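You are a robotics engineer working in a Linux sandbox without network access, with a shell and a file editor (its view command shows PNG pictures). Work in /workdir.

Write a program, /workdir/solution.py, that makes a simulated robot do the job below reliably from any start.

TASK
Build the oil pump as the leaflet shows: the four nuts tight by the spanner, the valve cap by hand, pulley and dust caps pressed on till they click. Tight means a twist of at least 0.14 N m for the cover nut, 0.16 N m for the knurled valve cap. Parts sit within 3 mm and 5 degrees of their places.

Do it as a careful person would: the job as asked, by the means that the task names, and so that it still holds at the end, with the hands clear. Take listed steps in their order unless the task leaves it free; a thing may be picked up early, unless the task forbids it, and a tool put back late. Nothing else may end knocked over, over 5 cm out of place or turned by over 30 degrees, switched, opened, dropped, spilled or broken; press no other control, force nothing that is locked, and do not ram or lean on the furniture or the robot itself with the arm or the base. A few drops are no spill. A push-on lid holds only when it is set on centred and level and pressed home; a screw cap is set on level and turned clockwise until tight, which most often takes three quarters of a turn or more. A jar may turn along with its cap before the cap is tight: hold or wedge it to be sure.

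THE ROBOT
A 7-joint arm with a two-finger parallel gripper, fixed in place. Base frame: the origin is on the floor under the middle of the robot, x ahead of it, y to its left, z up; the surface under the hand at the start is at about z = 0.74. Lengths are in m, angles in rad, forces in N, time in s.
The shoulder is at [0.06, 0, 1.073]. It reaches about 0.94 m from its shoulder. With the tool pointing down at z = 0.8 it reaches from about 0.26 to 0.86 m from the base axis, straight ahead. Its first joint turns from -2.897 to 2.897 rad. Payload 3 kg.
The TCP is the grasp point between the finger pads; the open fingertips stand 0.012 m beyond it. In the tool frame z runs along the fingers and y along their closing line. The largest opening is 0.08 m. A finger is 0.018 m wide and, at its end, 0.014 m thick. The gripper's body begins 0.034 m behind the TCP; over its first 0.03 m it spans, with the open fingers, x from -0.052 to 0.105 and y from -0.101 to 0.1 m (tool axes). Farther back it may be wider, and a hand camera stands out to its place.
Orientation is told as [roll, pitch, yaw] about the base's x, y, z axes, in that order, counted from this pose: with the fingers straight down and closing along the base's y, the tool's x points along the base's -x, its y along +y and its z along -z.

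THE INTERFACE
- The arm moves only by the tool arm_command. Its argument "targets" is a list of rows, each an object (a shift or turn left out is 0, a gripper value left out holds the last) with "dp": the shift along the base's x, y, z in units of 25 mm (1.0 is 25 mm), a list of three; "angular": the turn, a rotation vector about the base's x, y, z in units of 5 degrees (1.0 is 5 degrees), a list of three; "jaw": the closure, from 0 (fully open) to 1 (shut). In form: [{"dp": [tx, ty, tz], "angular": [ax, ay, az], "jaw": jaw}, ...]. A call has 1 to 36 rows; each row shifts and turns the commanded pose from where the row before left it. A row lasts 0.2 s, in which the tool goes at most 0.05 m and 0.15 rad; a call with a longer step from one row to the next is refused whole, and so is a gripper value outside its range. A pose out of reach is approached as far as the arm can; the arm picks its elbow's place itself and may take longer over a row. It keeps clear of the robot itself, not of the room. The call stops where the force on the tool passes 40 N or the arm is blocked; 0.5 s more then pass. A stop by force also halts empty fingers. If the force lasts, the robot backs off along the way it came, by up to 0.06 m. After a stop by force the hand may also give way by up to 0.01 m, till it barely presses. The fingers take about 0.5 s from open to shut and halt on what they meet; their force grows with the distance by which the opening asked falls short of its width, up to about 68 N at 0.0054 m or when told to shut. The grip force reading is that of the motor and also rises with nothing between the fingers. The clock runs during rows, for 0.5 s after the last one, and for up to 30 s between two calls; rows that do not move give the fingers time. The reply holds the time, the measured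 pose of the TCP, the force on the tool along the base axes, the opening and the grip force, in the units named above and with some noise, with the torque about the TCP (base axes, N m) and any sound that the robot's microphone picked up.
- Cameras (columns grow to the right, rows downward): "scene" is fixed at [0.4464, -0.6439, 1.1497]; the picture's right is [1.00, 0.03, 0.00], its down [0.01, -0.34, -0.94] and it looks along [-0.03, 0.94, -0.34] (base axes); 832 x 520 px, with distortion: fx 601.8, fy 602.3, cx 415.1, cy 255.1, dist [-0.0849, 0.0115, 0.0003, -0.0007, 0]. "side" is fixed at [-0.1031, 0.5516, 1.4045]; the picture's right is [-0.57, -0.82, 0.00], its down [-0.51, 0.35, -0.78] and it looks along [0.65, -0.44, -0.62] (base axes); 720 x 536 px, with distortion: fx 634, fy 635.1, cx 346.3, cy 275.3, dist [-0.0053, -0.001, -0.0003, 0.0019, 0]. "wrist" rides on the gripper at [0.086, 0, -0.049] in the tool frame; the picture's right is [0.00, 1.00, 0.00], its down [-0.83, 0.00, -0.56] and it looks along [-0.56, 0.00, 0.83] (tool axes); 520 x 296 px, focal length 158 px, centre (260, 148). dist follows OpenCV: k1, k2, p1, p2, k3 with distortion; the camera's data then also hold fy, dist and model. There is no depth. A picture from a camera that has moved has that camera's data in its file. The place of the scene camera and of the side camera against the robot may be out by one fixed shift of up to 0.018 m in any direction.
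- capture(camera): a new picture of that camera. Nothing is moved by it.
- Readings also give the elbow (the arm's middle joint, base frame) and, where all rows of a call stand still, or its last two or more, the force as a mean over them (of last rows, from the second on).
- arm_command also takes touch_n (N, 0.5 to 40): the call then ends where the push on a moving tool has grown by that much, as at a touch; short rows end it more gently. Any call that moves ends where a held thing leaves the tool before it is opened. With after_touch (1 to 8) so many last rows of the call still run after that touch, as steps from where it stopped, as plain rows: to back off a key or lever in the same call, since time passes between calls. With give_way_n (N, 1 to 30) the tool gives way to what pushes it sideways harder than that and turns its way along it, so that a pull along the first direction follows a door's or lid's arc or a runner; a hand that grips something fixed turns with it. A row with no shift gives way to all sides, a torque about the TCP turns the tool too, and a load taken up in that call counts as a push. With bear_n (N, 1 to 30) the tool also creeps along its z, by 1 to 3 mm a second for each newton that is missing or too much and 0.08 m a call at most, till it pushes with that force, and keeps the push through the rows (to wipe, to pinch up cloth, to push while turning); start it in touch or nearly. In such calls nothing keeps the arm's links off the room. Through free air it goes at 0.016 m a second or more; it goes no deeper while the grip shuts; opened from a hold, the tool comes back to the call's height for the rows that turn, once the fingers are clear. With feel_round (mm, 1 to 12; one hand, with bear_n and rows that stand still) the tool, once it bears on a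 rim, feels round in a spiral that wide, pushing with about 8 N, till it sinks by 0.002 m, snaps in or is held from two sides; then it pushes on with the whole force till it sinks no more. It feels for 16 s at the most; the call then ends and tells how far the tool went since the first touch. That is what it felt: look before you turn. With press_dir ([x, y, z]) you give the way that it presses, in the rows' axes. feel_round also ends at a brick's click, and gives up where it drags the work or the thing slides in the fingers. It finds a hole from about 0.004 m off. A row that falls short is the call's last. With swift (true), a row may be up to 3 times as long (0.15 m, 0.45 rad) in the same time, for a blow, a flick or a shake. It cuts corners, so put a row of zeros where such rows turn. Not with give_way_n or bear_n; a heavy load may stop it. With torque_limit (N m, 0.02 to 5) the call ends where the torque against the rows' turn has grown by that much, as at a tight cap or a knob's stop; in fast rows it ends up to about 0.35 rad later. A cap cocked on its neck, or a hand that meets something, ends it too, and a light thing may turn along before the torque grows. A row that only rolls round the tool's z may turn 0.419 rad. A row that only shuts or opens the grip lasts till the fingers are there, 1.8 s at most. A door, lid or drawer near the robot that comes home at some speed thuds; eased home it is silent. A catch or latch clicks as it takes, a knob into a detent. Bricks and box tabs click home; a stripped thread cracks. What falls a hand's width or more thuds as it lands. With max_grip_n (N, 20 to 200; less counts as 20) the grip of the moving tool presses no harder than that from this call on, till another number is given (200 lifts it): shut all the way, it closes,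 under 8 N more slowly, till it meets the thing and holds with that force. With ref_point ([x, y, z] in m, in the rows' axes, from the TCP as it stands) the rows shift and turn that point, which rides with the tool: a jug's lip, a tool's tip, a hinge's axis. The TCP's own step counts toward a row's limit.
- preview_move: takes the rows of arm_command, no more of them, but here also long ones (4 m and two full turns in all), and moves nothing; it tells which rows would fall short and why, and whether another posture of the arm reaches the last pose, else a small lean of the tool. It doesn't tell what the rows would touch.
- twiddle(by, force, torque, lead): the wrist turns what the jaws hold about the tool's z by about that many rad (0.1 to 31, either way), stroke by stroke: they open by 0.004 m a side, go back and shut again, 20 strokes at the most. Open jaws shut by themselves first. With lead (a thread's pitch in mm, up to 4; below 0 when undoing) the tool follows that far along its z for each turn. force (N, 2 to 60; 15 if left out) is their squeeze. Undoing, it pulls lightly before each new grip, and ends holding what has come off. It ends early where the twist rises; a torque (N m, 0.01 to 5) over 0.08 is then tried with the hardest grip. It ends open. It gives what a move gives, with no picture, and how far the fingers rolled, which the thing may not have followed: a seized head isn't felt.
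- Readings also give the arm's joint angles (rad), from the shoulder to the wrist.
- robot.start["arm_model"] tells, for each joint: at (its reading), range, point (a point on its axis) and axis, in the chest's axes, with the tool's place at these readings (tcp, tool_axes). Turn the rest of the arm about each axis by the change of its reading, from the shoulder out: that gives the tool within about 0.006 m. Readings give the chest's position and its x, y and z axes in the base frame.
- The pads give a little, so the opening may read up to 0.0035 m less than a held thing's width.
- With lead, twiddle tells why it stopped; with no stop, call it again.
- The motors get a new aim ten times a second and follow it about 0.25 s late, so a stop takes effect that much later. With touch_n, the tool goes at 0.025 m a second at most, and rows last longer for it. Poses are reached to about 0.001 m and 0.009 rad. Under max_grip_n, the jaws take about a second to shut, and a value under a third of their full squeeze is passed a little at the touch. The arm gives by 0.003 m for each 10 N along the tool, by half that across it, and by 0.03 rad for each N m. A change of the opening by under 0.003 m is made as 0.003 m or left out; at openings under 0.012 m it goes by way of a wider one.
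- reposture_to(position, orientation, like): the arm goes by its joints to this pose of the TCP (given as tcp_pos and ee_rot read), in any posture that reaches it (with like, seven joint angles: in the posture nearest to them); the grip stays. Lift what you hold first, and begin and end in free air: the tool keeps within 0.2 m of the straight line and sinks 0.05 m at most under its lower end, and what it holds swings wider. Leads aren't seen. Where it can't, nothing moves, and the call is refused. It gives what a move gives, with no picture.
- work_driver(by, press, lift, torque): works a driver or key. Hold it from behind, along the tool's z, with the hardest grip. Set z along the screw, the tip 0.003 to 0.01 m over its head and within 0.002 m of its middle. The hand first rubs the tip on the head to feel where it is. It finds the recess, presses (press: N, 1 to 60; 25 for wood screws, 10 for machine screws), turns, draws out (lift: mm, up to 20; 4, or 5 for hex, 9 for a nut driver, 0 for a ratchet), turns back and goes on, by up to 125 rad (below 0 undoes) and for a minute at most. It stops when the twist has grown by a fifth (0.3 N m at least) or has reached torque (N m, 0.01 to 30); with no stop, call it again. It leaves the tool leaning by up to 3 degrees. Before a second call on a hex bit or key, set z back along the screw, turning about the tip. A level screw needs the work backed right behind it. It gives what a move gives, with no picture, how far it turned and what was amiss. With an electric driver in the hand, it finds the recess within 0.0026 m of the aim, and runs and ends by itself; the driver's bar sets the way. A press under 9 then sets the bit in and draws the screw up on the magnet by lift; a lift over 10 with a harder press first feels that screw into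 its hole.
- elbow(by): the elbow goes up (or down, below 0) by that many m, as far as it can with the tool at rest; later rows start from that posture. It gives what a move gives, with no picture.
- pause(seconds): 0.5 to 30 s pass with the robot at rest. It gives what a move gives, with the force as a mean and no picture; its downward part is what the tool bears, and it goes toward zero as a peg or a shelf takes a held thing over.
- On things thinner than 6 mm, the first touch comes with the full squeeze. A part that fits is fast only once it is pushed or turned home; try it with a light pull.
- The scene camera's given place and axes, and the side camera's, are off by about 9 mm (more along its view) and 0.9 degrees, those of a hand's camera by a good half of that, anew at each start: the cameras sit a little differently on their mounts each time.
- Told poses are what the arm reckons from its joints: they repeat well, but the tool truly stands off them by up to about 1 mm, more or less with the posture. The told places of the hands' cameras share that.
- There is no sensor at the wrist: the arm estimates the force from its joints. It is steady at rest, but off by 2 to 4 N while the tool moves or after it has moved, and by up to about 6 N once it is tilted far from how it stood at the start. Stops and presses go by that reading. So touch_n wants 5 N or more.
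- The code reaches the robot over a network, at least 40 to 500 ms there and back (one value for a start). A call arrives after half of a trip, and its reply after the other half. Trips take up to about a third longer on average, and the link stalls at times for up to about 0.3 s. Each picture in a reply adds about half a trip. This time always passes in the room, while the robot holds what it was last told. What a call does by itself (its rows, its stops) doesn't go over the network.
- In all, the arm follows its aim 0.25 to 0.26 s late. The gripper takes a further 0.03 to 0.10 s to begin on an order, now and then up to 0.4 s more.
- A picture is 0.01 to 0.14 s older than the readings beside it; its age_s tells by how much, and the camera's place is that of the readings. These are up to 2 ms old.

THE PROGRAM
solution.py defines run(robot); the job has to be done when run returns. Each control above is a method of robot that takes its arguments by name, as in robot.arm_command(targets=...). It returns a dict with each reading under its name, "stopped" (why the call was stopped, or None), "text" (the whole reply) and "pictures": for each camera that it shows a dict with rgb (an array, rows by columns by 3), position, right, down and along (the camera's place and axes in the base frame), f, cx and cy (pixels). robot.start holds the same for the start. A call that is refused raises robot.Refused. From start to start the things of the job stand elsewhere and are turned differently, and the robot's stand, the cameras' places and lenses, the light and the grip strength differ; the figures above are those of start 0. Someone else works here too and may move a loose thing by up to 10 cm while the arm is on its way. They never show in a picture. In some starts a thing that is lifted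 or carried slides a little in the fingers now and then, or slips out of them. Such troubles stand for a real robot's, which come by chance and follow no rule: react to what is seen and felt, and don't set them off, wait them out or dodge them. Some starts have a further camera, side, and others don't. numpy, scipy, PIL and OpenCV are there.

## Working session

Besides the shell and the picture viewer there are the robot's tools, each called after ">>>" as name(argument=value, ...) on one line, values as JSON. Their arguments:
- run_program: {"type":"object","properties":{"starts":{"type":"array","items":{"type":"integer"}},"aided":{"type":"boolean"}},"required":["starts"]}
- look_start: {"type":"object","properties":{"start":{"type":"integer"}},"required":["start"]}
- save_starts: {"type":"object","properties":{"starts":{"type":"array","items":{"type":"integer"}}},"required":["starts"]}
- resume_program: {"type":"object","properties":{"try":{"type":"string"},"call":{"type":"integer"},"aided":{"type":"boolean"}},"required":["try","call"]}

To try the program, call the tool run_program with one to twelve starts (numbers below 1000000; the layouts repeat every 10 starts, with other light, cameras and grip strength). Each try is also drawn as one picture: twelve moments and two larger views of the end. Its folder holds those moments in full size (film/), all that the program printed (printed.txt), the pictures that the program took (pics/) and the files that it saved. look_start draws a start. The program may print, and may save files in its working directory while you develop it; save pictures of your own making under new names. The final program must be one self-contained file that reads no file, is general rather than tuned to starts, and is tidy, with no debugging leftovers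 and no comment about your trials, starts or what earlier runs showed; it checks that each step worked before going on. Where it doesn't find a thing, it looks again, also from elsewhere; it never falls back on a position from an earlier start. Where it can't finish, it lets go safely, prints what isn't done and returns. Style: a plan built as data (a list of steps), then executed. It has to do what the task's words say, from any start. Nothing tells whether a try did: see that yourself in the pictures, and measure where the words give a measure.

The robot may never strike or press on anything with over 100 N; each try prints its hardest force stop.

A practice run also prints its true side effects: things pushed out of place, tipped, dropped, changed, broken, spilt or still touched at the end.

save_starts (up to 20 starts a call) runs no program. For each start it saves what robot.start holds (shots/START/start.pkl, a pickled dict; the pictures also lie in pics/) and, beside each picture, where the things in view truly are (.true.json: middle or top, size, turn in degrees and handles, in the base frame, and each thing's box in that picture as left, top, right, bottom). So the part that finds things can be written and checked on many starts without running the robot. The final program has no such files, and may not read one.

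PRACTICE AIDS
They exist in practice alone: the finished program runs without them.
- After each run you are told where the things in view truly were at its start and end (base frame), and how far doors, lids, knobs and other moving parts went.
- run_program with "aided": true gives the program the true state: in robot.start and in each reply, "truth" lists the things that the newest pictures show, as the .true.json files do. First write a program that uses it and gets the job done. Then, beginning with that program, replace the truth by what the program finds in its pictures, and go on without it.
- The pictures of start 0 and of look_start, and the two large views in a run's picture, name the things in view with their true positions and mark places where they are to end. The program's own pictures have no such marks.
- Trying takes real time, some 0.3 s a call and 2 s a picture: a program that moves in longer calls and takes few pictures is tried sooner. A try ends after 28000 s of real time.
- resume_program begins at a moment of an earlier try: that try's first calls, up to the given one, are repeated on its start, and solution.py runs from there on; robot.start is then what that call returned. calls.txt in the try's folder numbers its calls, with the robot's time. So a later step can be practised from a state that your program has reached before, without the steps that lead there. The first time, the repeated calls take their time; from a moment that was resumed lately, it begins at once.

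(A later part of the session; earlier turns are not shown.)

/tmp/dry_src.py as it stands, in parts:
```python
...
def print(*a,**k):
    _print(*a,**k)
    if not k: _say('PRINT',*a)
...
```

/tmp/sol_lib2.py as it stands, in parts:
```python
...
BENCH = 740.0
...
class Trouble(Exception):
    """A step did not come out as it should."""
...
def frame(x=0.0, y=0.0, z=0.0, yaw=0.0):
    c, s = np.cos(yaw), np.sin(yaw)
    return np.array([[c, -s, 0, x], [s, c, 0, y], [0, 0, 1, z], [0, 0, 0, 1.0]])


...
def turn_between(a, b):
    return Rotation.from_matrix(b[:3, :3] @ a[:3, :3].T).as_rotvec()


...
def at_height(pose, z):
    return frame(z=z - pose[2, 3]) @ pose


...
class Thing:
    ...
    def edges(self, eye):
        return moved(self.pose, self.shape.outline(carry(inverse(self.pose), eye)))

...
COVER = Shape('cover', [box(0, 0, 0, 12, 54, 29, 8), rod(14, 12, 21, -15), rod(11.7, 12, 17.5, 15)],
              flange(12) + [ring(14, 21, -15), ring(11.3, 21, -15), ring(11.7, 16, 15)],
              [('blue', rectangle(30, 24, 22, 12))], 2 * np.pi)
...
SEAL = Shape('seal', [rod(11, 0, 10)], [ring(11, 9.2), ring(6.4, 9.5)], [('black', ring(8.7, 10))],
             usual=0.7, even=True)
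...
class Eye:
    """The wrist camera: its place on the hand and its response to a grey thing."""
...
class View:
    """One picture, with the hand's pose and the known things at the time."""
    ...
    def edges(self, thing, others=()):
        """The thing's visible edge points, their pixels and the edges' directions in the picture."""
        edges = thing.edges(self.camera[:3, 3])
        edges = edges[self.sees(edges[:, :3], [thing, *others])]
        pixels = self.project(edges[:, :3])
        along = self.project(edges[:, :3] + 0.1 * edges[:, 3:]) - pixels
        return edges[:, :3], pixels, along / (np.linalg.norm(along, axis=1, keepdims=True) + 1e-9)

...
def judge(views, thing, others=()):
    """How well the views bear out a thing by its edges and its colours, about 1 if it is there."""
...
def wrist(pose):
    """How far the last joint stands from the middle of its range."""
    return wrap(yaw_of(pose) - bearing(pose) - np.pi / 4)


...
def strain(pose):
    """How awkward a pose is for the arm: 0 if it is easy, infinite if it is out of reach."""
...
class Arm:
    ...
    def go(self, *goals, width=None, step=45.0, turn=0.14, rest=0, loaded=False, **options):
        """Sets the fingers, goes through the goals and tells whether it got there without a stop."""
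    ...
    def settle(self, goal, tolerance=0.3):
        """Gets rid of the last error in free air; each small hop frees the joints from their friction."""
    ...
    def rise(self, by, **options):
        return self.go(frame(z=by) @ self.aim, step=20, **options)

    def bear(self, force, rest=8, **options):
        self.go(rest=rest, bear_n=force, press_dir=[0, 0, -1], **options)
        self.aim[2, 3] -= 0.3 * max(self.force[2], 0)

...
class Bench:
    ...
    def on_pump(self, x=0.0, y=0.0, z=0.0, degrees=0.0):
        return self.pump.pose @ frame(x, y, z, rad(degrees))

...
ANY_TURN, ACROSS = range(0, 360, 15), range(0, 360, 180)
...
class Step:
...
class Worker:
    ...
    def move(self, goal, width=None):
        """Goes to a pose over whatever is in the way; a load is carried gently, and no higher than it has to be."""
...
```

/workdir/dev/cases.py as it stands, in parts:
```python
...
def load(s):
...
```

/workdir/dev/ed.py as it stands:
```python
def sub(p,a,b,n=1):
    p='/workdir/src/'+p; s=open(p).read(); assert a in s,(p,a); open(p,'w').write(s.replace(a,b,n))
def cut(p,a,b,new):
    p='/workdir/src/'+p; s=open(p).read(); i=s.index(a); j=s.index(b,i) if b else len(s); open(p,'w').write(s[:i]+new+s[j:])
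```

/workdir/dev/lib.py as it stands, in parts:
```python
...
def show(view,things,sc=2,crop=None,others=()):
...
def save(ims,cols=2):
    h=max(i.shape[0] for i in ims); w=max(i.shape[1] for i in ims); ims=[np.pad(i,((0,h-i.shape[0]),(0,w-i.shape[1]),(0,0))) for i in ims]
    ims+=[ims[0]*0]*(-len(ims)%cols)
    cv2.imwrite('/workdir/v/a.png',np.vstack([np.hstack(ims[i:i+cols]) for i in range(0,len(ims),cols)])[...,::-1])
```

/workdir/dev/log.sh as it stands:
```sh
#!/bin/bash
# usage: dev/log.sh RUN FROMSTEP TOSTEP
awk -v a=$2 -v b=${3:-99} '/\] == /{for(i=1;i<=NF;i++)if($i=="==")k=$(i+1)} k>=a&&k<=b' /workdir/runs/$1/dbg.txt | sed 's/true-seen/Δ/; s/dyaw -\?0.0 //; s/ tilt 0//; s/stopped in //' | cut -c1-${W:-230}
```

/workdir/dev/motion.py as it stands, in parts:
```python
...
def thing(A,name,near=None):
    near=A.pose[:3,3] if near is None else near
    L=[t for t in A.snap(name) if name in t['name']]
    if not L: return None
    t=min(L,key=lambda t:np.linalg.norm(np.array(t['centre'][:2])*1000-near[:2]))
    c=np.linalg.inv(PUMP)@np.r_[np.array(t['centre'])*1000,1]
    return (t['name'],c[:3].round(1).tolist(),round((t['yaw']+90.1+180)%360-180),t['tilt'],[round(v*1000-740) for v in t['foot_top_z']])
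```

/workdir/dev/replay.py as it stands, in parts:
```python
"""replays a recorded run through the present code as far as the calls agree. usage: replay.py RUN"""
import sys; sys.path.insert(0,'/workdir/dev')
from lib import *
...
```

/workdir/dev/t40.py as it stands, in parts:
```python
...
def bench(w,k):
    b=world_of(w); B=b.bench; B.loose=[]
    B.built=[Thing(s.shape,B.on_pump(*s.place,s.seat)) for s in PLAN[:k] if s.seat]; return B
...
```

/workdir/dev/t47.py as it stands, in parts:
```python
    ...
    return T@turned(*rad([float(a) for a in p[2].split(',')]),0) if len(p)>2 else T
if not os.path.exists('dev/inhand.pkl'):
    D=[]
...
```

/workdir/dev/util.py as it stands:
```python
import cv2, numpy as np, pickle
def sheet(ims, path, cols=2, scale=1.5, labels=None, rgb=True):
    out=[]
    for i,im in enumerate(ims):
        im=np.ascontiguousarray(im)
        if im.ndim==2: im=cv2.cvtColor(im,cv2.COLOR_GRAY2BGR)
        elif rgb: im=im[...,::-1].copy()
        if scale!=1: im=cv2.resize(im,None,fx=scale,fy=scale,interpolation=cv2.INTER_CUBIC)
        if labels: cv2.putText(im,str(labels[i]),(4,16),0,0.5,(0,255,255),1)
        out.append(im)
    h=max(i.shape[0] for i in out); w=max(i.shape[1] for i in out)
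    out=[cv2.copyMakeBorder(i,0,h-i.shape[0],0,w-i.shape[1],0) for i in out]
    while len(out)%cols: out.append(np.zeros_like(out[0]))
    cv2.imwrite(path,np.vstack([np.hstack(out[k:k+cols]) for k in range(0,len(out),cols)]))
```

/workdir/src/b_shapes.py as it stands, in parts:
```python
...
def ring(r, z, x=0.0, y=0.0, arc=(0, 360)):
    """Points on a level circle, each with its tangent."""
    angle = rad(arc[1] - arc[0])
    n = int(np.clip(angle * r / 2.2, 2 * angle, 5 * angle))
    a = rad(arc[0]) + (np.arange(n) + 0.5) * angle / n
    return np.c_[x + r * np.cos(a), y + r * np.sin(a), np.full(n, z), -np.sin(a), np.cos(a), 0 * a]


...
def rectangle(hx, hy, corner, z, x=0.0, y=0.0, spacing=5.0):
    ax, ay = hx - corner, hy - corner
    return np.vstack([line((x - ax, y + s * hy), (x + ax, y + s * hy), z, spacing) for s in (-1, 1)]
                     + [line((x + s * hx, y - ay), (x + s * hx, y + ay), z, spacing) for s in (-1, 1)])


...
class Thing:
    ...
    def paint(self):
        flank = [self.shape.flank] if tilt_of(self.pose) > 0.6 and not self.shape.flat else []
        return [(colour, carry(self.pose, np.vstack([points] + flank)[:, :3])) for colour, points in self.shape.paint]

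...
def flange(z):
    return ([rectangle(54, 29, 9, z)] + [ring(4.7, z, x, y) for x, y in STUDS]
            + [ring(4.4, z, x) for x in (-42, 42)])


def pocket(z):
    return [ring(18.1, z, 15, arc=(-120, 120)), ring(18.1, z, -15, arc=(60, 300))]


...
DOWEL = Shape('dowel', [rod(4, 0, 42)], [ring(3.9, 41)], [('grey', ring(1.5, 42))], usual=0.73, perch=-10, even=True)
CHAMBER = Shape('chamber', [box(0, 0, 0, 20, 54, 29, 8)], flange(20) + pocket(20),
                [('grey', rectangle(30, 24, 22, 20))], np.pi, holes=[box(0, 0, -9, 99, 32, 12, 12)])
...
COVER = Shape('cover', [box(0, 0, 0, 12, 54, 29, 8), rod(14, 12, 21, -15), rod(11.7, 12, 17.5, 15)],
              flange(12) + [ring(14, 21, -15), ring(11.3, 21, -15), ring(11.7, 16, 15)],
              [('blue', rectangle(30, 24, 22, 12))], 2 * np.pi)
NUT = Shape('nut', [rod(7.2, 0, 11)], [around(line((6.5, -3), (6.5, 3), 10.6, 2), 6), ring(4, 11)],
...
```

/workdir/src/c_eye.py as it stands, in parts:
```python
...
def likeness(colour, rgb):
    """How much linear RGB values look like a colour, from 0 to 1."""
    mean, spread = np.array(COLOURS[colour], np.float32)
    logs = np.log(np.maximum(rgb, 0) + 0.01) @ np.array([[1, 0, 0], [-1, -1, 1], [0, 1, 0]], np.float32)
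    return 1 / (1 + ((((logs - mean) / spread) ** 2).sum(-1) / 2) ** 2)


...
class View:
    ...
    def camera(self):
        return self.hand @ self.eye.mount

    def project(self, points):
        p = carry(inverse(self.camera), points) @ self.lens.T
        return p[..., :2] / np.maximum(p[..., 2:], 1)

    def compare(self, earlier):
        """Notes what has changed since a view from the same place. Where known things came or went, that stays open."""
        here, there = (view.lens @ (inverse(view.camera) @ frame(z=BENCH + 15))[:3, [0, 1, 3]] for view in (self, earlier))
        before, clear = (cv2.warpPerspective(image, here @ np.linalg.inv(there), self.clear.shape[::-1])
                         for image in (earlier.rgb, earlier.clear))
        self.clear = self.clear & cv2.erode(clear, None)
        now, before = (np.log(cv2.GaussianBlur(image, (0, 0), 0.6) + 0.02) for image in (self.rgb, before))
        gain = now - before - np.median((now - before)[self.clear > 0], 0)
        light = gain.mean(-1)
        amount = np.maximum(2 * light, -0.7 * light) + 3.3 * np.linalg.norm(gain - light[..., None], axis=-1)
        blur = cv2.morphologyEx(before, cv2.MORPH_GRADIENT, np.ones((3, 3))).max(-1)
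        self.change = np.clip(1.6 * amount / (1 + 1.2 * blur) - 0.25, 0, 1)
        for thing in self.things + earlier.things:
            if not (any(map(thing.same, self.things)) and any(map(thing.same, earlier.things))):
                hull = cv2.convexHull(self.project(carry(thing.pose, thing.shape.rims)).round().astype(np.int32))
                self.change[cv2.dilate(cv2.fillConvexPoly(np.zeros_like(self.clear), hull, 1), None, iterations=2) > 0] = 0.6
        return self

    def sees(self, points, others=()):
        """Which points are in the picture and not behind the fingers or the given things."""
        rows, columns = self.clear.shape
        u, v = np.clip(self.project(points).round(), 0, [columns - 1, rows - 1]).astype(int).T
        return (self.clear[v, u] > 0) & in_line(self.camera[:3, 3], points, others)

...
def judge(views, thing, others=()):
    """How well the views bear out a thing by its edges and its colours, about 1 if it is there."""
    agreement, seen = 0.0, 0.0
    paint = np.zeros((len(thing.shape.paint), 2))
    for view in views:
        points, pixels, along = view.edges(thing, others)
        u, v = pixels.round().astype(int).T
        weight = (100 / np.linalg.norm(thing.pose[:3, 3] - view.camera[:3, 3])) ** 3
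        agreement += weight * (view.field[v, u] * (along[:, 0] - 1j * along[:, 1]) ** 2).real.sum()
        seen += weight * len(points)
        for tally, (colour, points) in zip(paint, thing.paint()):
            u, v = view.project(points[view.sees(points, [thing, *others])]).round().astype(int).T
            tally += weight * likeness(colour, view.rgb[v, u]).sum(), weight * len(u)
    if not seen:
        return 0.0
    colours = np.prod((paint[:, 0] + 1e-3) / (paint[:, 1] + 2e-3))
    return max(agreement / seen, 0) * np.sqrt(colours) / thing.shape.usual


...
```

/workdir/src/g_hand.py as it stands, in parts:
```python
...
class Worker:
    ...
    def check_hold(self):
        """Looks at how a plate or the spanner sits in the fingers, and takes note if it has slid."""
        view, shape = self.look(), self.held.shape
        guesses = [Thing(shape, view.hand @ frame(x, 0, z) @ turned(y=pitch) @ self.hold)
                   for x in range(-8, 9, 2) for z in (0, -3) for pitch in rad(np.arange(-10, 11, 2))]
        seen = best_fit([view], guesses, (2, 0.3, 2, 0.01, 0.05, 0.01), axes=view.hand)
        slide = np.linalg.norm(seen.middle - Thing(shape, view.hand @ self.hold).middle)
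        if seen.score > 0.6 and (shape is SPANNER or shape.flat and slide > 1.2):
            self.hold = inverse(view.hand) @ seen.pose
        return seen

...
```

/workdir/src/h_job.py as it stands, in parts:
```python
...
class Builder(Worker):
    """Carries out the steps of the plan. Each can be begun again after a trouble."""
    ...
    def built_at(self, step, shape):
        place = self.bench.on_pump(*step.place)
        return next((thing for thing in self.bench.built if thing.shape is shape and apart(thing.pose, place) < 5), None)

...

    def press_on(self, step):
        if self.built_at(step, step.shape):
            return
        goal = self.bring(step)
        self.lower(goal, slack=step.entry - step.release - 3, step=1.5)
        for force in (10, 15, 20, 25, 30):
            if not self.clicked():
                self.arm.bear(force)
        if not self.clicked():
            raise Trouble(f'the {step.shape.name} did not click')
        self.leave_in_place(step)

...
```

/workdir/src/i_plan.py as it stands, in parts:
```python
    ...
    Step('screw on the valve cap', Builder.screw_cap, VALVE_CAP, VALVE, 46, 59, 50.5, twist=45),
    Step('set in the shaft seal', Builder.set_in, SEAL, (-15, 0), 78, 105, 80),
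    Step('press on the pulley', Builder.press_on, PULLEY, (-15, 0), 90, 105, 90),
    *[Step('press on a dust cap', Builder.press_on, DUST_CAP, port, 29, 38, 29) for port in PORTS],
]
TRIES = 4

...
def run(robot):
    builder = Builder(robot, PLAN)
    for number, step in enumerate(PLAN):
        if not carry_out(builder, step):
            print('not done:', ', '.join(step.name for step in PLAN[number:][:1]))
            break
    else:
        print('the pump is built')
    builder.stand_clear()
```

```bash
cd /workdir && cat > /tmp/e1.py <<'EOF'
import sys; sys.path.insert(0,'/workdir/dev')
from ed import *
sub('i_plan.py',"""    Step('set in the shaft seal', Builder.set_in, SEAL, (-15, 0), 78, 105, 80),
""","""    Step('set in the shaft seal', Builder.set_in, SEAL, (-15, 0), 79, 105, 80),
    Step('press the seal home', Builder.press_seal, place=(-15, 0), release=78),
""")
sub('i_plan.py',"TRIES = 4","TRIES = 8")
sub('i_plan.py',"PLAN[number:][:1]","PLAN[number:]")
sub('h_job.py',"""    def press_on(self, step):""","""    def press_seal(self, step):
        \"\"\"Presses the seal down with a fingertip on either side of the shaft.\"\"\"
        arm, seal, opening = self.arm, self.built_at(step, SEAL), 15
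        poses = [self.bench.on_pump(*step.place, step.release + SEAL.height + 12, degrees) for degrees in ANY_TURN]
        home = min(poses, key=lambda pose: abs(wrist(pose) - wrist(arm.pose)) + strain(pose))
        self.move(frame(z=25) @ home, opening)
        arm.settle(frame(z=21) @ home, 0.5)
        arm.go(frame(z=-2) @ home, step=2.5, touch_n=6)
        arm.bear(12)
        proud = arm.height - home[2, 3]
        arm.rise(30)
        if proud > 1:
            raise Trouble('the seal does not go home')
        seal.pose = at_height(seal.pose, BENCH + step.release)

    def press_on(self, step):""")
EOF
python3 /tmp/e1.py && python3 dev/t47.py cover
```

```text
047_start44 cover 0.0 [-1.2, -0.3, -0.6]   0.3,-0.1, 0.0|0.60| 0.0   0.3,-0.1, 0.0|0.60| 0.3   0.3,-0.1, 0.0|0.60| 0.3   0.3,-0.1, 0.0|0.60| 0.3
047_start45 cover 22.0 [-0.6, 0.3, 0.6]   2.1, 2.0,10.6|0.35| 0.0  -0.0, 0.1, 0.1|0.35|-6.5  10.3,-1.9, 9.9|0.45| 5.0   1.5, 2.3,10.4|0.35|-3.0
047_start47 cover 12.0 [-0.8, 0.5, -0.0]  -0.7, 0.3,-0.2|0.50| 0.0  -0.7, 0.3,-0.2|0.50|-6.5  -0.7, 0.3,-0.1|0.50| 5.0  -0.7, 0.3,-0.1|0.50|-3.0
047_start49 cover 12.0 [-0.4, -0.2, -1.3]   1.1,-0.9,-0.0|0.48| 0.0   0.1,-0.4, 0.1|0.46|-6.5   1.1,-0.9,-0.0|0.48| 5.0   1.1,-0.9,-0.0|0.48|-3.0
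047_start500 cover 0.0 [-0.3, -0.0, -0.3]   0.1, 0.2, 0.3|0.56| 0.0   0.1, 0.2, 0.3|0.56|-6.5   0.0, 0.2, 0.3|0.56| 5.0   0.1, 0.2, 0.3|0.56|-3.0
051_start50 cover 0.0 [0.5, -0.1, -0.6]   1.0,-0.6,-0.4|0.57| 0.0   0.6,-0.3,-0.2|0.56|-6.5   1.0,-0.5,-0.4|0.56| 5.0   0.9,-0.4,-0.3|0.56|-3.0
051_start51 cover 22.0 [-0.2, -0.5, 0.1]   2.4, 1.5,10.8|0.43| 0.0   0.3,-0.3, 0.4|0.34|-6.5   6.2,-0.3,10.6|0.47| 5.0   1.9, 1.7,10.9|0.42|-3.0
051_start52 cover 0.0 [0.4, -0.6, -0.3]   0.7,-0.3, 0.0|0.53| 0.0   0.6,-0.2, 0.0|0.53|-6.5   0.7,-0.3, 0.0|0.53| 5.0   0.5,-0.2, 0.1|0.53|-3.0
051_start53 cover 22.0 [-0.1, -0.0, 0.4]   1.5,-3.8,10.8|0.57| 0.0  -7.0, 0.5,11.3|0.55|-6.5   9.5,-0.9,10.2|0.56| 5.0   0.5,-3.3,10.8|0.61| 0.5
051_start54 cover 12.0 [0.1, 0.0, -0.2]   0.0, 0.1,-0.1|0.53| 0.0  -0.2, 0.2, 0.0|0.54|-6.5  -0.2, 0.2,-0.0|0.53| 5.0  -0.1, 0.2,-0.0|0.53|-3.0
051_start55 cover 22.0 [0.2, -0.2, 0.2]   3.8, 1.4,10.1|0.36| 0.0  -0.2,-0.2, 0.8|0.26|-6.5   5.7,-3.3,11.3|0.46| 5.0  -5.0, 2.7,10.8|0.69|-5.0
051_start56 cover 12.0 [0.9, 0.6, 0.2]   0.8,-0.6, 0.0|0.47| 0.0   0.3,-0.3, 0.1|0.46|-6.5   0.8,-0.6, 0.0|0.47| 5.0   0.8,-0.6, 0.0|0.47|-3.0
051_start57 cover 12.0 [0.6, -0.1, -0.0]   0.3,-0.1, 0.0|0.48| 0.0   0.3,-0.0, 0.1|0.48|-6.5   0.3,-0.0, 0.1|0.48| 5.0   0.8,-0.4,-0.1|0.48|-3.0
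051_start58 cover 12.0 [-0.2, -0.8, -0.9]   0.2,-0.7, 0.2|0.52| 0.0   0.1,-0.7, 0.2|0.52|-6.5  -0.1,-0.6, 0.1|0.52| 5.0   0.4,-0.9, 0.1|0.48|-3.0
051_start59 cover 22.0 [-7.2, 0.4, -0.4]   5.1, 3.2,10.5|0.41| 0.0   0.9, 3.3, 9.2|0.41|-6.5  10.6, 1.6, 9.9|0.45| 5.0  -0.6, 3.8, 9.4|0.46|-3.0
051_start59 cover 10.0 [-0.3, -0.0, 0.4]   0.2,-0.3, 0.2|0.50| 0.0   0.1,-0.2, 0.2|0.50|-6.5   0.1,-0.2, 0.2|0.50| 5.0   0.2,-0.3, 0.2|0.50|-3.0
051_start59 cover 12.0 [0.2, 0.1, 0.3]   0.8,-0.6,-0.1|0.47| 0.0   0.6,-0.5,-0.1|0.46|-6.5   0.4,-0.4, 0.0|0.45| 5.0   0.5,-0.5,-0.0|0.46|-3.0
```

```bash
cd /workdir && cat > dev/t48.py <<'EOF'
from lib import *
D=pickle.load(open('dev/inhand.pkl','rb')); ims=[]
for run,k,c,h,e,M,W,png,lens,H,w in D:
    if k!=10 or run[-2:] not in sys.argv[1:]: continue
    v=View(Eye(M,W),dict(lens,rgb=cv2.imdecode(png,1)),H,w)
    true=frame(e[0]*(abs(e[0])>2))@h; t=Thing(COVER,H@true)
    print(run,np.degrees(turn_between(np.eye(4),h)).round(),h[:3,3].round(),len(v.edges(t)[0]),judge([v],t))
    ims.append(show(v,[t],3)[100:800,400:1160])
save(ims[:4],2)
EOF
python3 dev/t48.py 45 55 53 57
```

```text
047_start45 [ -34.   -0. -177.] [ -6.   0. -16.] 151 0.3493181875723463
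051_start53 [ -34.   -0. -177.] [  7.   0. -21.] 143 0.25634229188076957
051_start55 [ -34.   -0. -177.] [ -6.   0. -16.] 149 0.22648973057432023
051_start57 [ -19.   -0. -179.] [ -3.   0. -15.] 162 0.46830958218581886
```

View /workdir/v/a.png

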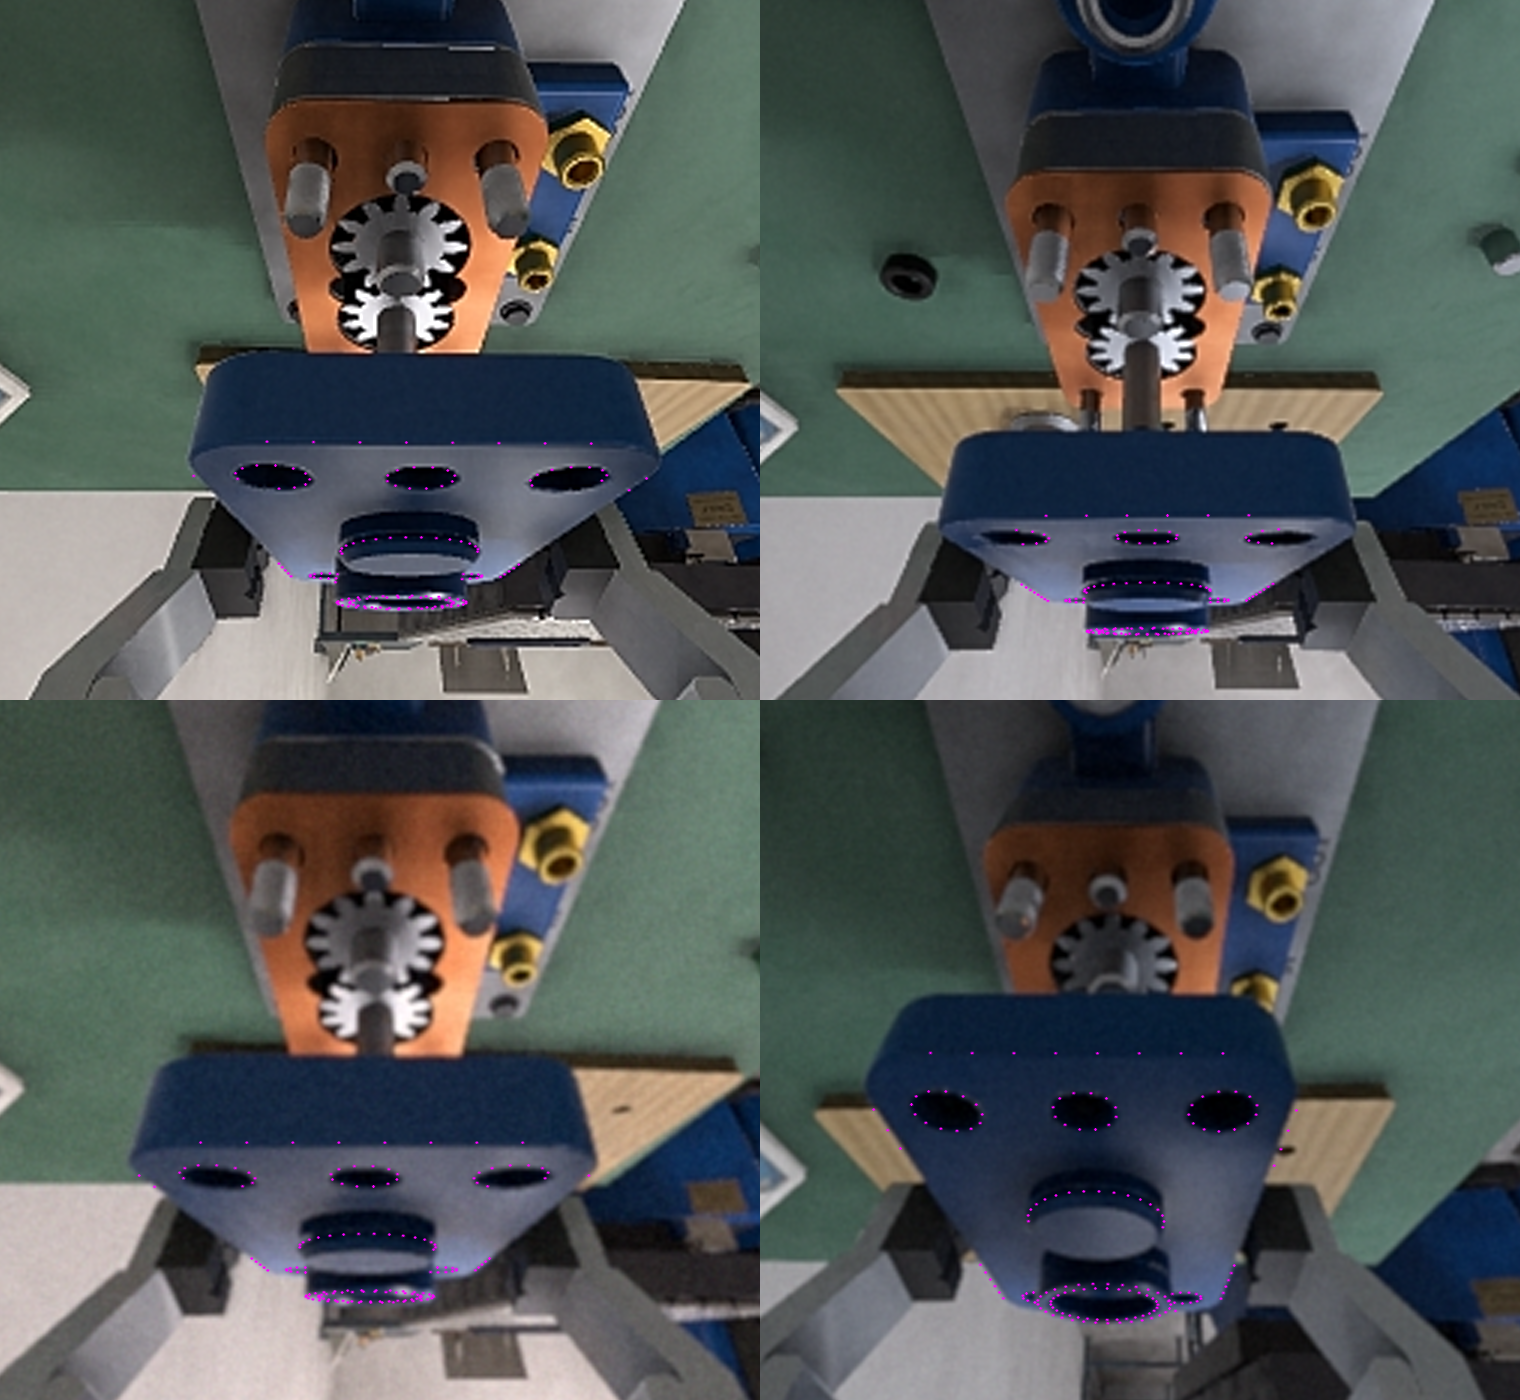

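```bash
cd /workdir && cat > /tmp/e2.py <<'EOF'
import sys; sys.path.insert(0,'/workdir/dev')
from ed import *
sub('b_shapes.py',"flange(20) + pocket(20),","flange(20) + pocket(20) + [rectangle(54.2, 29.2, 9, 0.3)],")
sub('b_shapes.py',"""flange(12) + [ring(14, 21, -15), ring(11.3, 21, -15), ring(11.7, 16, 15)],""",
"""flange(12) + [rectangle(54.2, 29.2, 9, 0.3), ring(14, 21, -15), ring(11.3, 21, -15), ring(11.7, 16, 15)],""")
sub('c_eye.py',"""        weight = (100 / np.linalg.norm(thing.pose[:3, 3] - view.camera[:3, 3])) ** 3
        agreement += weight * (view.field[v, u] * (along[:, 0] - 1j * along[:, 1]) ** 2).real.sum()
        seen += weight * len(points)
        for tally, (colour, points) in zip(paint, thing.paint()):
            u, v = view.project(points[view.sees(points, [thing, *others])]).round().astype(int).T
            tally += weight * likeness(colour, view.rgb[v, u]).sum(), weight * len(u)
""","""        weight = view.nearness(points)
        agreement += weight @ (view.field[v, u] * (along[:, 0] - 1j * along[:, 1]) ** 2).real
        seen += weight.sum()
        for tally, (colour, points) in zip(paint, thing.paint()):
            points = points[view.sees(points, [thing, *others])]
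            u, v = view.project(points).round().astype(int).T
            tally += view.nearness(points) @ likeness(colour, view.rgb[v, u]), view.nearness(points).sum()
""")
sub('c_eye.py',"""    def compare(self, earlier):""","""    def nearness(self, points):
        \"\"\"How much weight each point has in this view.\"\"\"
        return (100 / np.linalg.norm(points - self.camera[:3, 3], axis=1)) ** 3

    def compare(self, earlier):""")
EOF
python3 /tmp/e2.py && python3 dev/t47.py cover
```

```text
047_start44 cover 0.0 [-1.2, -0.3, -0.6]   0.7,-0.4,-0.2|0.75| 0.0   0.5,-0.2,-0.0|0.76| 0.5   0.6,-0.2,-0.1|0.75| 0.6   0.6,-0.2,-0.1|0.76| 0.6
047_start45 cover 22.0 [-0.6, 0.3, 0.6]   3.9,-1.9,11.0|0.58| 0.0   0.2,-0.0, 0.1|0.52|-6.5   0.3,-0.0,-0.0|0.53| 5.0   3.8,-1.8,11.0|0.58|-3.0
047_start47 cover 12.0 [-0.8, 0.5, -0.0]  -0.1,-0.1,-0.3|0.68| 0.0  -0.1,-0.1,-0.3|0.68|-0.1  -0.1,-0.1,-0.3|0.68|-0.1  -0.1,-0.1,-0.3|0.68|-0.1
047_start49 cover 12.0 [-0.4, -0.2, -1.3]   0.9,-0.7, 0.0|0.62| 0.0   0.8,-0.7, 0.1|0.61| 0.8   0.8,-0.7, 0.1|0.62| 0.8   0.9,-0.8,-0.0|0.61| 0.9
047_start500 cover 0.0 [-0.3, -0.0, -0.3]   0.4,-0.0, 0.1|0.64| 0.0   0.2, 0.1, 0.3|0.65| 0.2   0.4, 0.0, 0.1|0.64| 0.4   0.4, 0.0, 0.1|0.64| 0.4
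051_start50 cover 0.0 [0.5, -0.1, -0.6]   1.0,-0.6,-0.4|0.67| 0.0   1.0,-0.5,-0.4|0.67| 1.0   1.0,-0.5,-0.3|0.67| 1.0   1.0,-0.5,-0.3|0.67| 1.0
051_start51 cover 22.0 [-0.2, -0.5, 0.1]   0.7,-0.6, 0.4|0.52| 0.0   0.8,-0.7, 0.3|0.52|-6.5   0.7,-0.6, 0.4|0.50| 5.0   0.8,-0.6, 0.3|0.52|-3.0
051_start52 cover 0.0 [0.4, -0.6, -0.3]   0.6,-0.2, 0.1|0.65| 0.0   0.6,-0.2, 0.1|0.65| 0.6   0.6,-0.2, 0.1|0.65| 0.6   0.6,-0.2, 0.1|0.65| 0.6
051_start53 cover 22.0 [-0.1, -0.0, 0.4]   1.3,-0.4,-0.2|0.34| 0.0   1.1,-0.3,-0.1|0.34|-6.5   9.4,-6.1,12.0|0.64| 9.4   1.7,-0.6,-0.2|0.35|-3.0
051_start54 cover 12.0 [0.1, 0.0, -0.2]   0.5,-0.1,-0.0|0.57| 0.0   0.5,-0.1,-0.1|0.61| 0.5  -0.1,-0.5, 0.6|0.62|-0.1   0.6,-0.1,-0.0|0.57|-3.0
051_start55 cover 22.0 [0.2, -0.2, 0.2]   5.0,-1.2, 9.9|0.52| 0.0  -0.8,-0.2, 1.2|0.44|-6.5   5.1,-2.9,11.3|0.58| 5.0   0.8, 0.1,-0.4|0.44|-3.0
051_start56 cover 12.0 [0.9, 0.6, 0.2]   0.8,-0.6, 0.0|0.62| 0.0   0.8,-0.5, 0.1|0.61| 0.8   0.8,-0.5, 0.1|0.62| 0.8   0.8,-0.6, 0.1|0.61| 0.8
051_start57 cover 12.0 [0.6, -0.1, -0.0]   0.5,-0.2, 0.0|0.59| 0.0   0.7,-0.3,-0.0|0.59|-6.5   0.8,-0.4,-0.1|0.59| 5.0   0.7,-0.3,-0.0|0.59|-3.0
051_start58 cover 12.0 [-0.2, -0.8, -0.9]   0.2,-0.8, 0.2|0.73| 0.0   0.2,-0.7, 0.2|0.74| 0.2   0.3,-0.8, 0.2|0.68| 0.3   0.2,-0.7, 0.2|0.74| 0.2
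051_start59 cover 22.0 [-7.2, 0.4, -0.4]   5.0, 1.4, 8.4|0.45| 0.0  -0.4, 3.8, 9.4|0.37|-6.5   8.3, 2.6, 9.6|0.61| 8.3   7.7,-0.4, 0.0|0.43|-3.0
051_start59 cover 10.0 [-0.3, -0.0, 0.4]   0.3,-0.3, 0.1|0.65| 0.0   0.4,-0.4, 0.1|0.64| 0.4   0.3,-0.3, 0.1|0.64| 0.3  -0.1,-0.1, 0.4|0.64|-0.1
051_start59 cover 12.0 [0.2, 0.1, 0.3]   0.5,-0.4, 0.0|0.66| 0.0   0.5,-0.4, 0.0|0.66| 0.5   0.4,-0.4, 0.1|0.65| 0.4   0.4,-0.4, 0.1|0.65| 0.4
```

```bash
cd /workdir && cat > /tmp/e3.py <<'EOF'
import sys; sys.path.insert(0,'/workdir/dev')
from ed import *
sub('b_shapes.py',"[('blue', rectangle(30, 24, 22, 12))], 2 * np.pi)","[('blue', np.vstack([rectangle(30, 24, 22, 12), rectangle(53, 28, 9, 6, spacing=12)]))], 2 * np.pi)")
EOF
python3 /tmp/e3.py && python3 dev/t47.py cover | cut -c5- | grep -v "cover 12\|cover 0"; python3 dev/t47.py chamber gasket | cut -c5-
```

```text
start45 cover 22.0 [-0.6, 0.3, 0.6]   0.3,-0.0, 0.1|0.77| 0.0   0.2,-0.0, 0.1|0.77| 0.2   0.4,-0.2, 0.1|0.79| 0.4   0.4,-0.2, 0.1|0.81| 0.4
start51 cover 22.0 [-0.2, -0.5, 0.1]   0.8,-0.7, 0.4|0.83| 0.0   0.8,-0.7, 0.3|0.83| 0.8   0.8,-0.7, 0.3|0.83| 0.8   0.8,-0.7, 0.3|0.83| 0.8
start53 cover 22.0 [-0.1, -0.0, 0.4]   1.3,-0.4,-0.2|0.72| 1.3   1.1,-0.3,-0.1|0.71| 1.1   1.7,-0.6,-0.2|0.73| 1.7   1.7,-0.6,-0.2|0.73| 1.7
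start55 cover 22.0 [0.2, -0.2, 0.2]   0.9, 0.0,-0.4|0.78| 0.0  -0.0,-0.4, 0.8|0.75|-0.0   0.8, 0.1,-0.4|0.79| 0.8   0.8, 0.1,-0.4|0.79| 0.8
start59 cover 22.0 [-7.2, 0.4, -0.4]   7.5,-0.4, 0.3|0.81| 7.5   1.0,-1.0, 5.6|0.50|-6.5   7.6,-0.4, 0.1|0.77| 7.6   7.7,-0.4, 0.0|0.75| 7.7
start59 cover 10.0 [-0.3, -0.0, 0.4]   0.3,-0.3, 0.1|0.83| 0.0   0.4,-0.4, 0.1|0.82| 0.4   0.3,-0.3, 0.1|0.82| 0.3  -0.1,-0.1, 0.4|0.82|-0.1
start44 chamber 0.0 [-1.1, 0.6, 0.1]   0.1, 0.0, 0.3|0.82| 0.0   0.1, 0.0, 0.3|0.82| 0.1   0.1, 0.0, 0.3|0.82| 0.1   0.1, 0.0, 0.3|0.82| 0.1
start44 gasket 0.0 [-1.0, -0.3, 0.2]   0.3, 0.1, 0.2|0.87| 0.0   0.3, 0.1, 0.2|0.87| 0.3   0.3, 0.1, 0.2|0.87| 0.3   0.3, 0.1, 0.2|0.87| 0.3
start45 chamber 0.0 [-0.9, 0.6, -0.4]  -0.1,-0.3,-0.1|0.84| 0.0  -0.1,-0.2,-0.1|0.84|-0.1   0.0,-0.3,-0.2|0.84| 0.0   0.0,-0.3,-0.2|0.84| 0.0
start45 gasket 0.0 [-0.0, 0.0, -0.4]   0.1,-0.4,-0.0|0.92| 0.0   0.1,-0.4,-0.0|0.92| 0.1   0.1,-0.4,-0.0|0.92| 0.1   0.1,-0.4,-0.1|0.92| 0.1
start47 chamber 0.0 [0.1, 0.4, 0.8]  -0.0, 0.0, 0.1|1.02| 0.0  -0.0, 0.0, 0.1|1.02|-0.0  -0.0, 0.0, 0.1|1.02|-0.0  -0.0, 0.0, 0.1|1.02|-0.0
start47 gasket 0.0 [-0.3, 0.0, -0.1]   0.0,-0.2,-0.3|0.75| 0.0   0.0,-0.2,-0.3|0.75| 0.0   0.1,-0.2,-0.3|0.75| 0.1   0.0,-0.2,-0.3|0.75| 0.0
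start48 chamber 0.0 [-0.1, -0.4, 0.3]   0.1, 0.1, 0.0|1.03| 0.0   0.0, 0.1, 0.0|1.02| 0.0   0.0, 0.1, 0.0|1.03| 0.0   0.0, 0.1, 0.0|1.03| 0.0
start49 chamber 0.0 [-0.4, 0.0, 0.3]   0.2,-0.4,-0.0|1.00| 0.0   0.1,-0.4, 0.0|1.00| 0.1   0.2,-0.4, 0.0|1.00| 0.2   0.2,-0.4, 0.0|1.00| 0.2
start49 gasket 0.0 [-1.1, 0.0, -0.7]   0.1,-0.3, 0.0|0.90| 0.0   0.1,-0.3, 0.0|0.90| 0.1   0.1,-0.3,-0.0|0.90| 0.1   0.0,-0.3, 0.0|0.89| 0.0
start500 chamber 10.0 [-1.0, 0.7, 0.7]  -0.3, 0.3, 0.0|0.97| 0.0  -0.4, 0.3, 0.0|0.97|-0.4  -0.3, 0.3, 0.0|0.97|-0.3  -0.3, 0.3, 0.0|0.97|-0.3
start500 chamber 0.0 [0.2, -0.0, 0.1]  -0.0,-0.0,-0.1|1.04| 0.0  -0.0,-0.1,-0.1|1.04|-0.0  -0.0,-0.1,-0.1|1.05|-0.0  -0.0,-0.1,-0.1|1.05|-0.0
start500 gasket 0.0 [-0.4, -0.4, -0.4]  -0.0,-0.1,-0.1|0.88| 0.0  -0.1,-0.1,-0.0|0.88|-0.1  -0.1,-0.1,-0.0|0.88|-0.1  -0.0,-0.1,-0.1|0.88|-0.0
start502 gasket 40.0 [-0.7, -0.3, 0.4]  -0.3, 0.2,-1.0|1.05| 0.0  -0.2, 0.2,-1.0|1.05|-0.2  -0.2, 0.1,-0.6|1.05|-0.2  -0.3, 0.2,-1.0|1.05|-0.3
start502 gasket 0.0 [0.2, 0.3, 0.3]  -0.2, 0.2, 0.1|0.88| 0.0  -0.1, 0.2, 0.1|0.88|-0.1  -0.1, 0.2, 0.1|0.89|-0.1  -0.2, 0.2, 0.1|0.88|-0.2
start50 chamber 0.0 [0.2, -0.3, -0.1]   0.2,-0.0,-0.1|0.87| 0.0   0.1, 0.0,-0.1|0.87| 0.1   0.1, 0.0,-0.1|0.87| 0.1   0.1,-0.0,-0.1|0.87| 0.1
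start50 gasket 0.0 [-0.3, -0.4, 0.2]  -0.2,-0.5,-0.1|0.75| 0.0  -0.2,-0.5,-0.1|0.75|-0.2  -0.2,-0.5,-0.1|0.75|-0.2  -0.2,-0.5,-0.1|0.75|-0.2
start51 chamber 0.0 [-0.3, -0.2, -0.8]   0.4,-0.1, 0.2|0.87| 0.0   0.4,-0.1, 0.2|0.87| 0.4   0.3,-0.1, 0.2|0.87| 0.3   0.3,-0.1, 0.2|0.87| 0.3
start51 gasket 0.0 [-0.6, -0.1, -0.4]   0.1,-0.1, 0.1|0.83| 0.0   0.2,-0.2, 0.1|0.83| 0.2   0.2,-0.2, 0.1|0.84| 0.2   0.2,-0.2, 0.1|0.84| 0.2
start52 chamber 0.0 [-0.4, 0.3, -0.2]  -0.2,-0.0,-0.1|1.06| 0.0  -0.1,-0.0,-0.1|1.05|-0.1  -0.2,-0.0,-0.1|1.05|-0.2  -0.2,-0.0,-0.1|1.05|-0.2
start52 gasket 0.0 [-0.3, 0.2, -0.4]  -0.1,-0.2,-0.1|0.85| 0.0  -0.1,-0.2,-0.1|0.85|-0.1  -0.1,-0.2,-0.1|0.85|-0.1  -0.1,-0.2,-0.1|0.85|-0.1
start53 chamber 0.0 [0.2, 0.7, 0.1]  -0.0,-5.3, 0.0|1.05|-0.0  -0.0,-5.3, 0.0|1.04|-0.0  -0.0,-5.3, 0.0|1.04|-0.0   0.5,-4.1,-1.6|0.95| 0.5
start53 gasket 0.0 [0.1, -0.0, -0.4]  -0.1,-0.2,-0.1|0.88| 0.0  -0.2,-0.2,-0.0|0.88|-0.2  -0.2,-0.2,-0.0|0.88|-0.2  -0.2,-0.2,-0.0|0.88|-0.2
start54 chamber 0.0 [-0.6, -0.1, -0.1]   0.0,-0.2,-0.1|0.79| 0.0   0.0,-0.2,-0.1|0.79| 0.0   0.0,-0.2,-0.1|0.79| 0.0  -0.0,-0.2,-0.1|0.79|-0.0
start54 gasket 0.0 [0.8, -0.1, -0.6]   0.3,-0.0, 0.0|0.80| 0.0   0.3,-0.0, 0.0|0.80| 0.3   0.3,-0.0, 0.0|0.80| 0.3   0.3,-0.0, 0.0|0.80| 0.3
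start55 chamber 0.0 [1.3, 0.1, 0.4]   0.4, 0.0, 0.0|0.97| 0.0   0.3, 0.1, 0.0|0.97| 0.3   0.3, 0.1, 0.0|0.97| 0.3   0.3, 0.1, 0.0|0.97| 0.3
start55 gasket 0.0 [0.3, -0.2, -0.7]   0.1, 0.1,-0.0|0.79| 0.0   0.1, 0.1,-0.0|0.79| 0.1   0.1, 0.1,-0.0|0.79| 0.1   0.1, 0.1,-0.0|0.79| 0.1
start56 chamber 0.0 [1.0, 0.6, 0.6]   0.4,-0.2,-0.1|1.02| 0.0   0.4,-0.2,-0.1|1.02| 0.4   0.4,-0.2,-0.1|1.02| 0.4   0.4,-0.2,-0.1|1.00| 0.4
start56 gasket 0.0 [1.3, 0.4, -0.3]   0.1,-0.0,-0.0|0.81| 0.0   0.1,-0.0,-0.0|0.81| 0.1   0.1,-0.0,-0.0|0.81| 0.1   0.1,-0.1,-0.0|0.81| 0.1
start57 chamber 0.0 [-0.2, 0.4, -0.3]   0.3, 0.2,-0.2|1.00| 0.0   0.3, 0.2,-0.2|1.00| 0.3   0.3, 0.2,-0.2|1.00| 0.3   0.3, 0.2,-0.2|1.00| 0.3
start57 gasket 0.0 [-0.4, -0.2, -0.2]  -0.1,-0.2, 0.0|0.81| 0.0  -0.1,-0.2, 0.1|0.81|-0.1  -0.2,-0.2, 0.1|0.81|-0.2  -0.1,-0.3, 0.0|0.81|-0.1
start58 chamber 0.0 [-0.3, -1.2, -0.7]  -0.2,-0.6, 0.2|0.82| 0.0  -0.3,-0.5, 0.2|0.82|-0.3  -0.3,-0.5, 0.2|0.82|-0.3  -0.2,-0.6, 0.2|0.82|-0.2
start58 gasket 0.0 [0.2, -0.6, -0.9]   0.3,-0.6,-0.2|0.85| 0.0   0.3,-0.6,-0.2|0.85| 0.3   0.2,-0.7, 0.1|0.88| 0.2   0.3,-0.6,-0.2|0.85| 0.3
start59 chamber 0.0 [-0.1, 0.2, -0.7]   0.2,-0.2, 0.1|0.98| 0.0   0.2,-0.2, 0.1|0.99| 0.2   0.2,-0.2, 0.1|0.98| 0.2   0.2,-0.2, 0.1|0.99| 0.2
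start59 gasket 0.0 [-0.4, 0.2, -0.0]   0.1,-0.2, 0.1|0.81| 0.0   0.1,-0.2, 0.1|0.81| 0.1   0.1,-0.2, 0.1|0.81| 0.1   0.2,-0.2, 0.1|0.81| 0.2
```

```bash
cd /workdir && sed -i 's/shape.flat and slide > 1.2/shape.flat and slide > 1.8/' src/g_hand.py && W=260 dev/log.sh 051_start54 15 | grep -v "^\S* t[0-9]*\] nut\|corner" | tail -70; cat dev/replay.py
```

```text
[835 t1494] == 15 take the spanner (0, 0) cpu 162 real 1544
[837 t1498] visit spanner 1 (355.0,-1.4,24.0|81.0) 1.05 
[847 t1514] visit spanner 1 (354.6,-1.6,24.0|80.9) 1.04 
[847 t1514] grasp (354.6,-1.6,34.0|80.9) -> (355.0,-1.4,34.0|81.0)
[854 t1525] took (354.5,-1.1,24.0|81.0) 1.06  hand (354.1,-1.5,50.1|81.3) hold (0.2,0.0,-10.0|0.0) w13.3
[854 t1525] == 16 tighten a nut (42, 19) cpu 163 real 1565
[855 t1526]    stop: row 6: the held thing left the tool   z55.7 [0.7, -1.9, 1.2] w0.0
[855 t1526] dbg sight_nut AttributeError("'NoneType' object has no attribute 'pose'")
[855 t1526] dbg fit_spanner TypeError("'NoneType' object is not subscriptable")
[855 t1526] PRINT tighten a nut: the part has slipped out of the fingers
[874 t1552] candidates spanner [('(296.7,16.1,17.2|87.3|12.7,0.8)', np.float64(0.67))]
[880 t1590] visit spanner 3 (296.0,16.2,20.7|86.5|43.1,1.2) 0.64 
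[880 t1590] searched (259.9,19.3,45.7|88.3) missing [] last ('spanner', '(296.0,16.2,20.7|86.5|43.1,1.2)', np.float64(0.64)) cpu 262
[894 t1610] visit spanner 3 (295.6,16.2,20.8|86.7|43.3,-0.9) 0.63 
[894 t1610] grasp None
[900 t1623]    stop: row 5: touch   z42.1 [-0.1, -2.1, -0.9] w6.1
[900 t1623] took (295.4,15.1,20.2|87.3|44.8,-0.7) 0.88  hand (298.9,16.4,42.1|88.8|23.2,5.1) hold (0.2,0.0,-10.0|0.0) w6.1
[900 t1623] PRINT tighten a nut: the fingers met something on their way to the spanner
[915 t1645] visit spanner 3 (296.9,12.2,17.4|84.2|33.0,-0.6) 0.58 
[915 t1645] grasp None
[921 t1658] took (298.1,12.7,14.0|81.8|26.3,0.8) 0.78  hand (292.4,-16.5,34.5|81.5|9.9,-3.5) hold (0.2,0.0,-10.0|0.0) w5.8
[921 t1658] PRINT tighten a nut: the fingers met something on their way to the spanner
[936 t1678] visit spanner 3 (300.4,14.5,14.2|80.7|1.4,0.6) 1.02 
[936 t1678] grasp None
[944 t1692] took (300.8,15.5,13.5|81.0) 1.04  hand (300.8,15.0,42.0|80.8) hold (-0.0,0.0,-12.8|0.0) w12.9
[945 t1694]    stop: row 6: the held thing left the tool   z55.1 [0.7, -0.7, 2.3] w0.0
[945 t1694] put down (33.8,145.2,0.0|-0.0) hand (251.3,-24.8,55.1|89.8|0.3,0.0)
[945 t1694] PRINT tighten a nut: the part has slipped out of the fingers
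[945 t1694] PRINT not done: tighten a nut
[946 t1696] end real 1758 MB 402
"""replays a recorded run through the present code as far as the calls agree. usage: replay.py RUN"""
import sys; sys.path.insert(0,'/workdir/dev')
from lib import *
class End(Exception): pass
class Replay:
    class Refused(Exception): pass
    def __init__(s,run): s.L=log_of('runs/'+run); s.start=s.L[0][2]; s.n=0
    def __getattr__(s,name):
        def g(**k):
            s.n+=1
            if s.n>=len(s.L) or s.L[s.n][0]!=name: raise End(s.n)
            r=dict(s.L[s.n][2])
            if 'png' in r: r['pictures']={'wrist':dict(r['lens'],rgb=cv2.imdecode(r['png'],1))}
            return r
        return g
if __name__=='__main__':
  for run in sys.argv[1:]:
    b=Builder(Replay(run),PLAN); t0=time.time()
    try: b.look_round(None)
    except End as e: print('end',e)
    print(run,'missing',[s.name for s in b.missing()],len(b.bench.loose),sorted((round(t.score,2),t.shape.name) for t in b.bench.loose)[:3],round(time.time()-t0))
```

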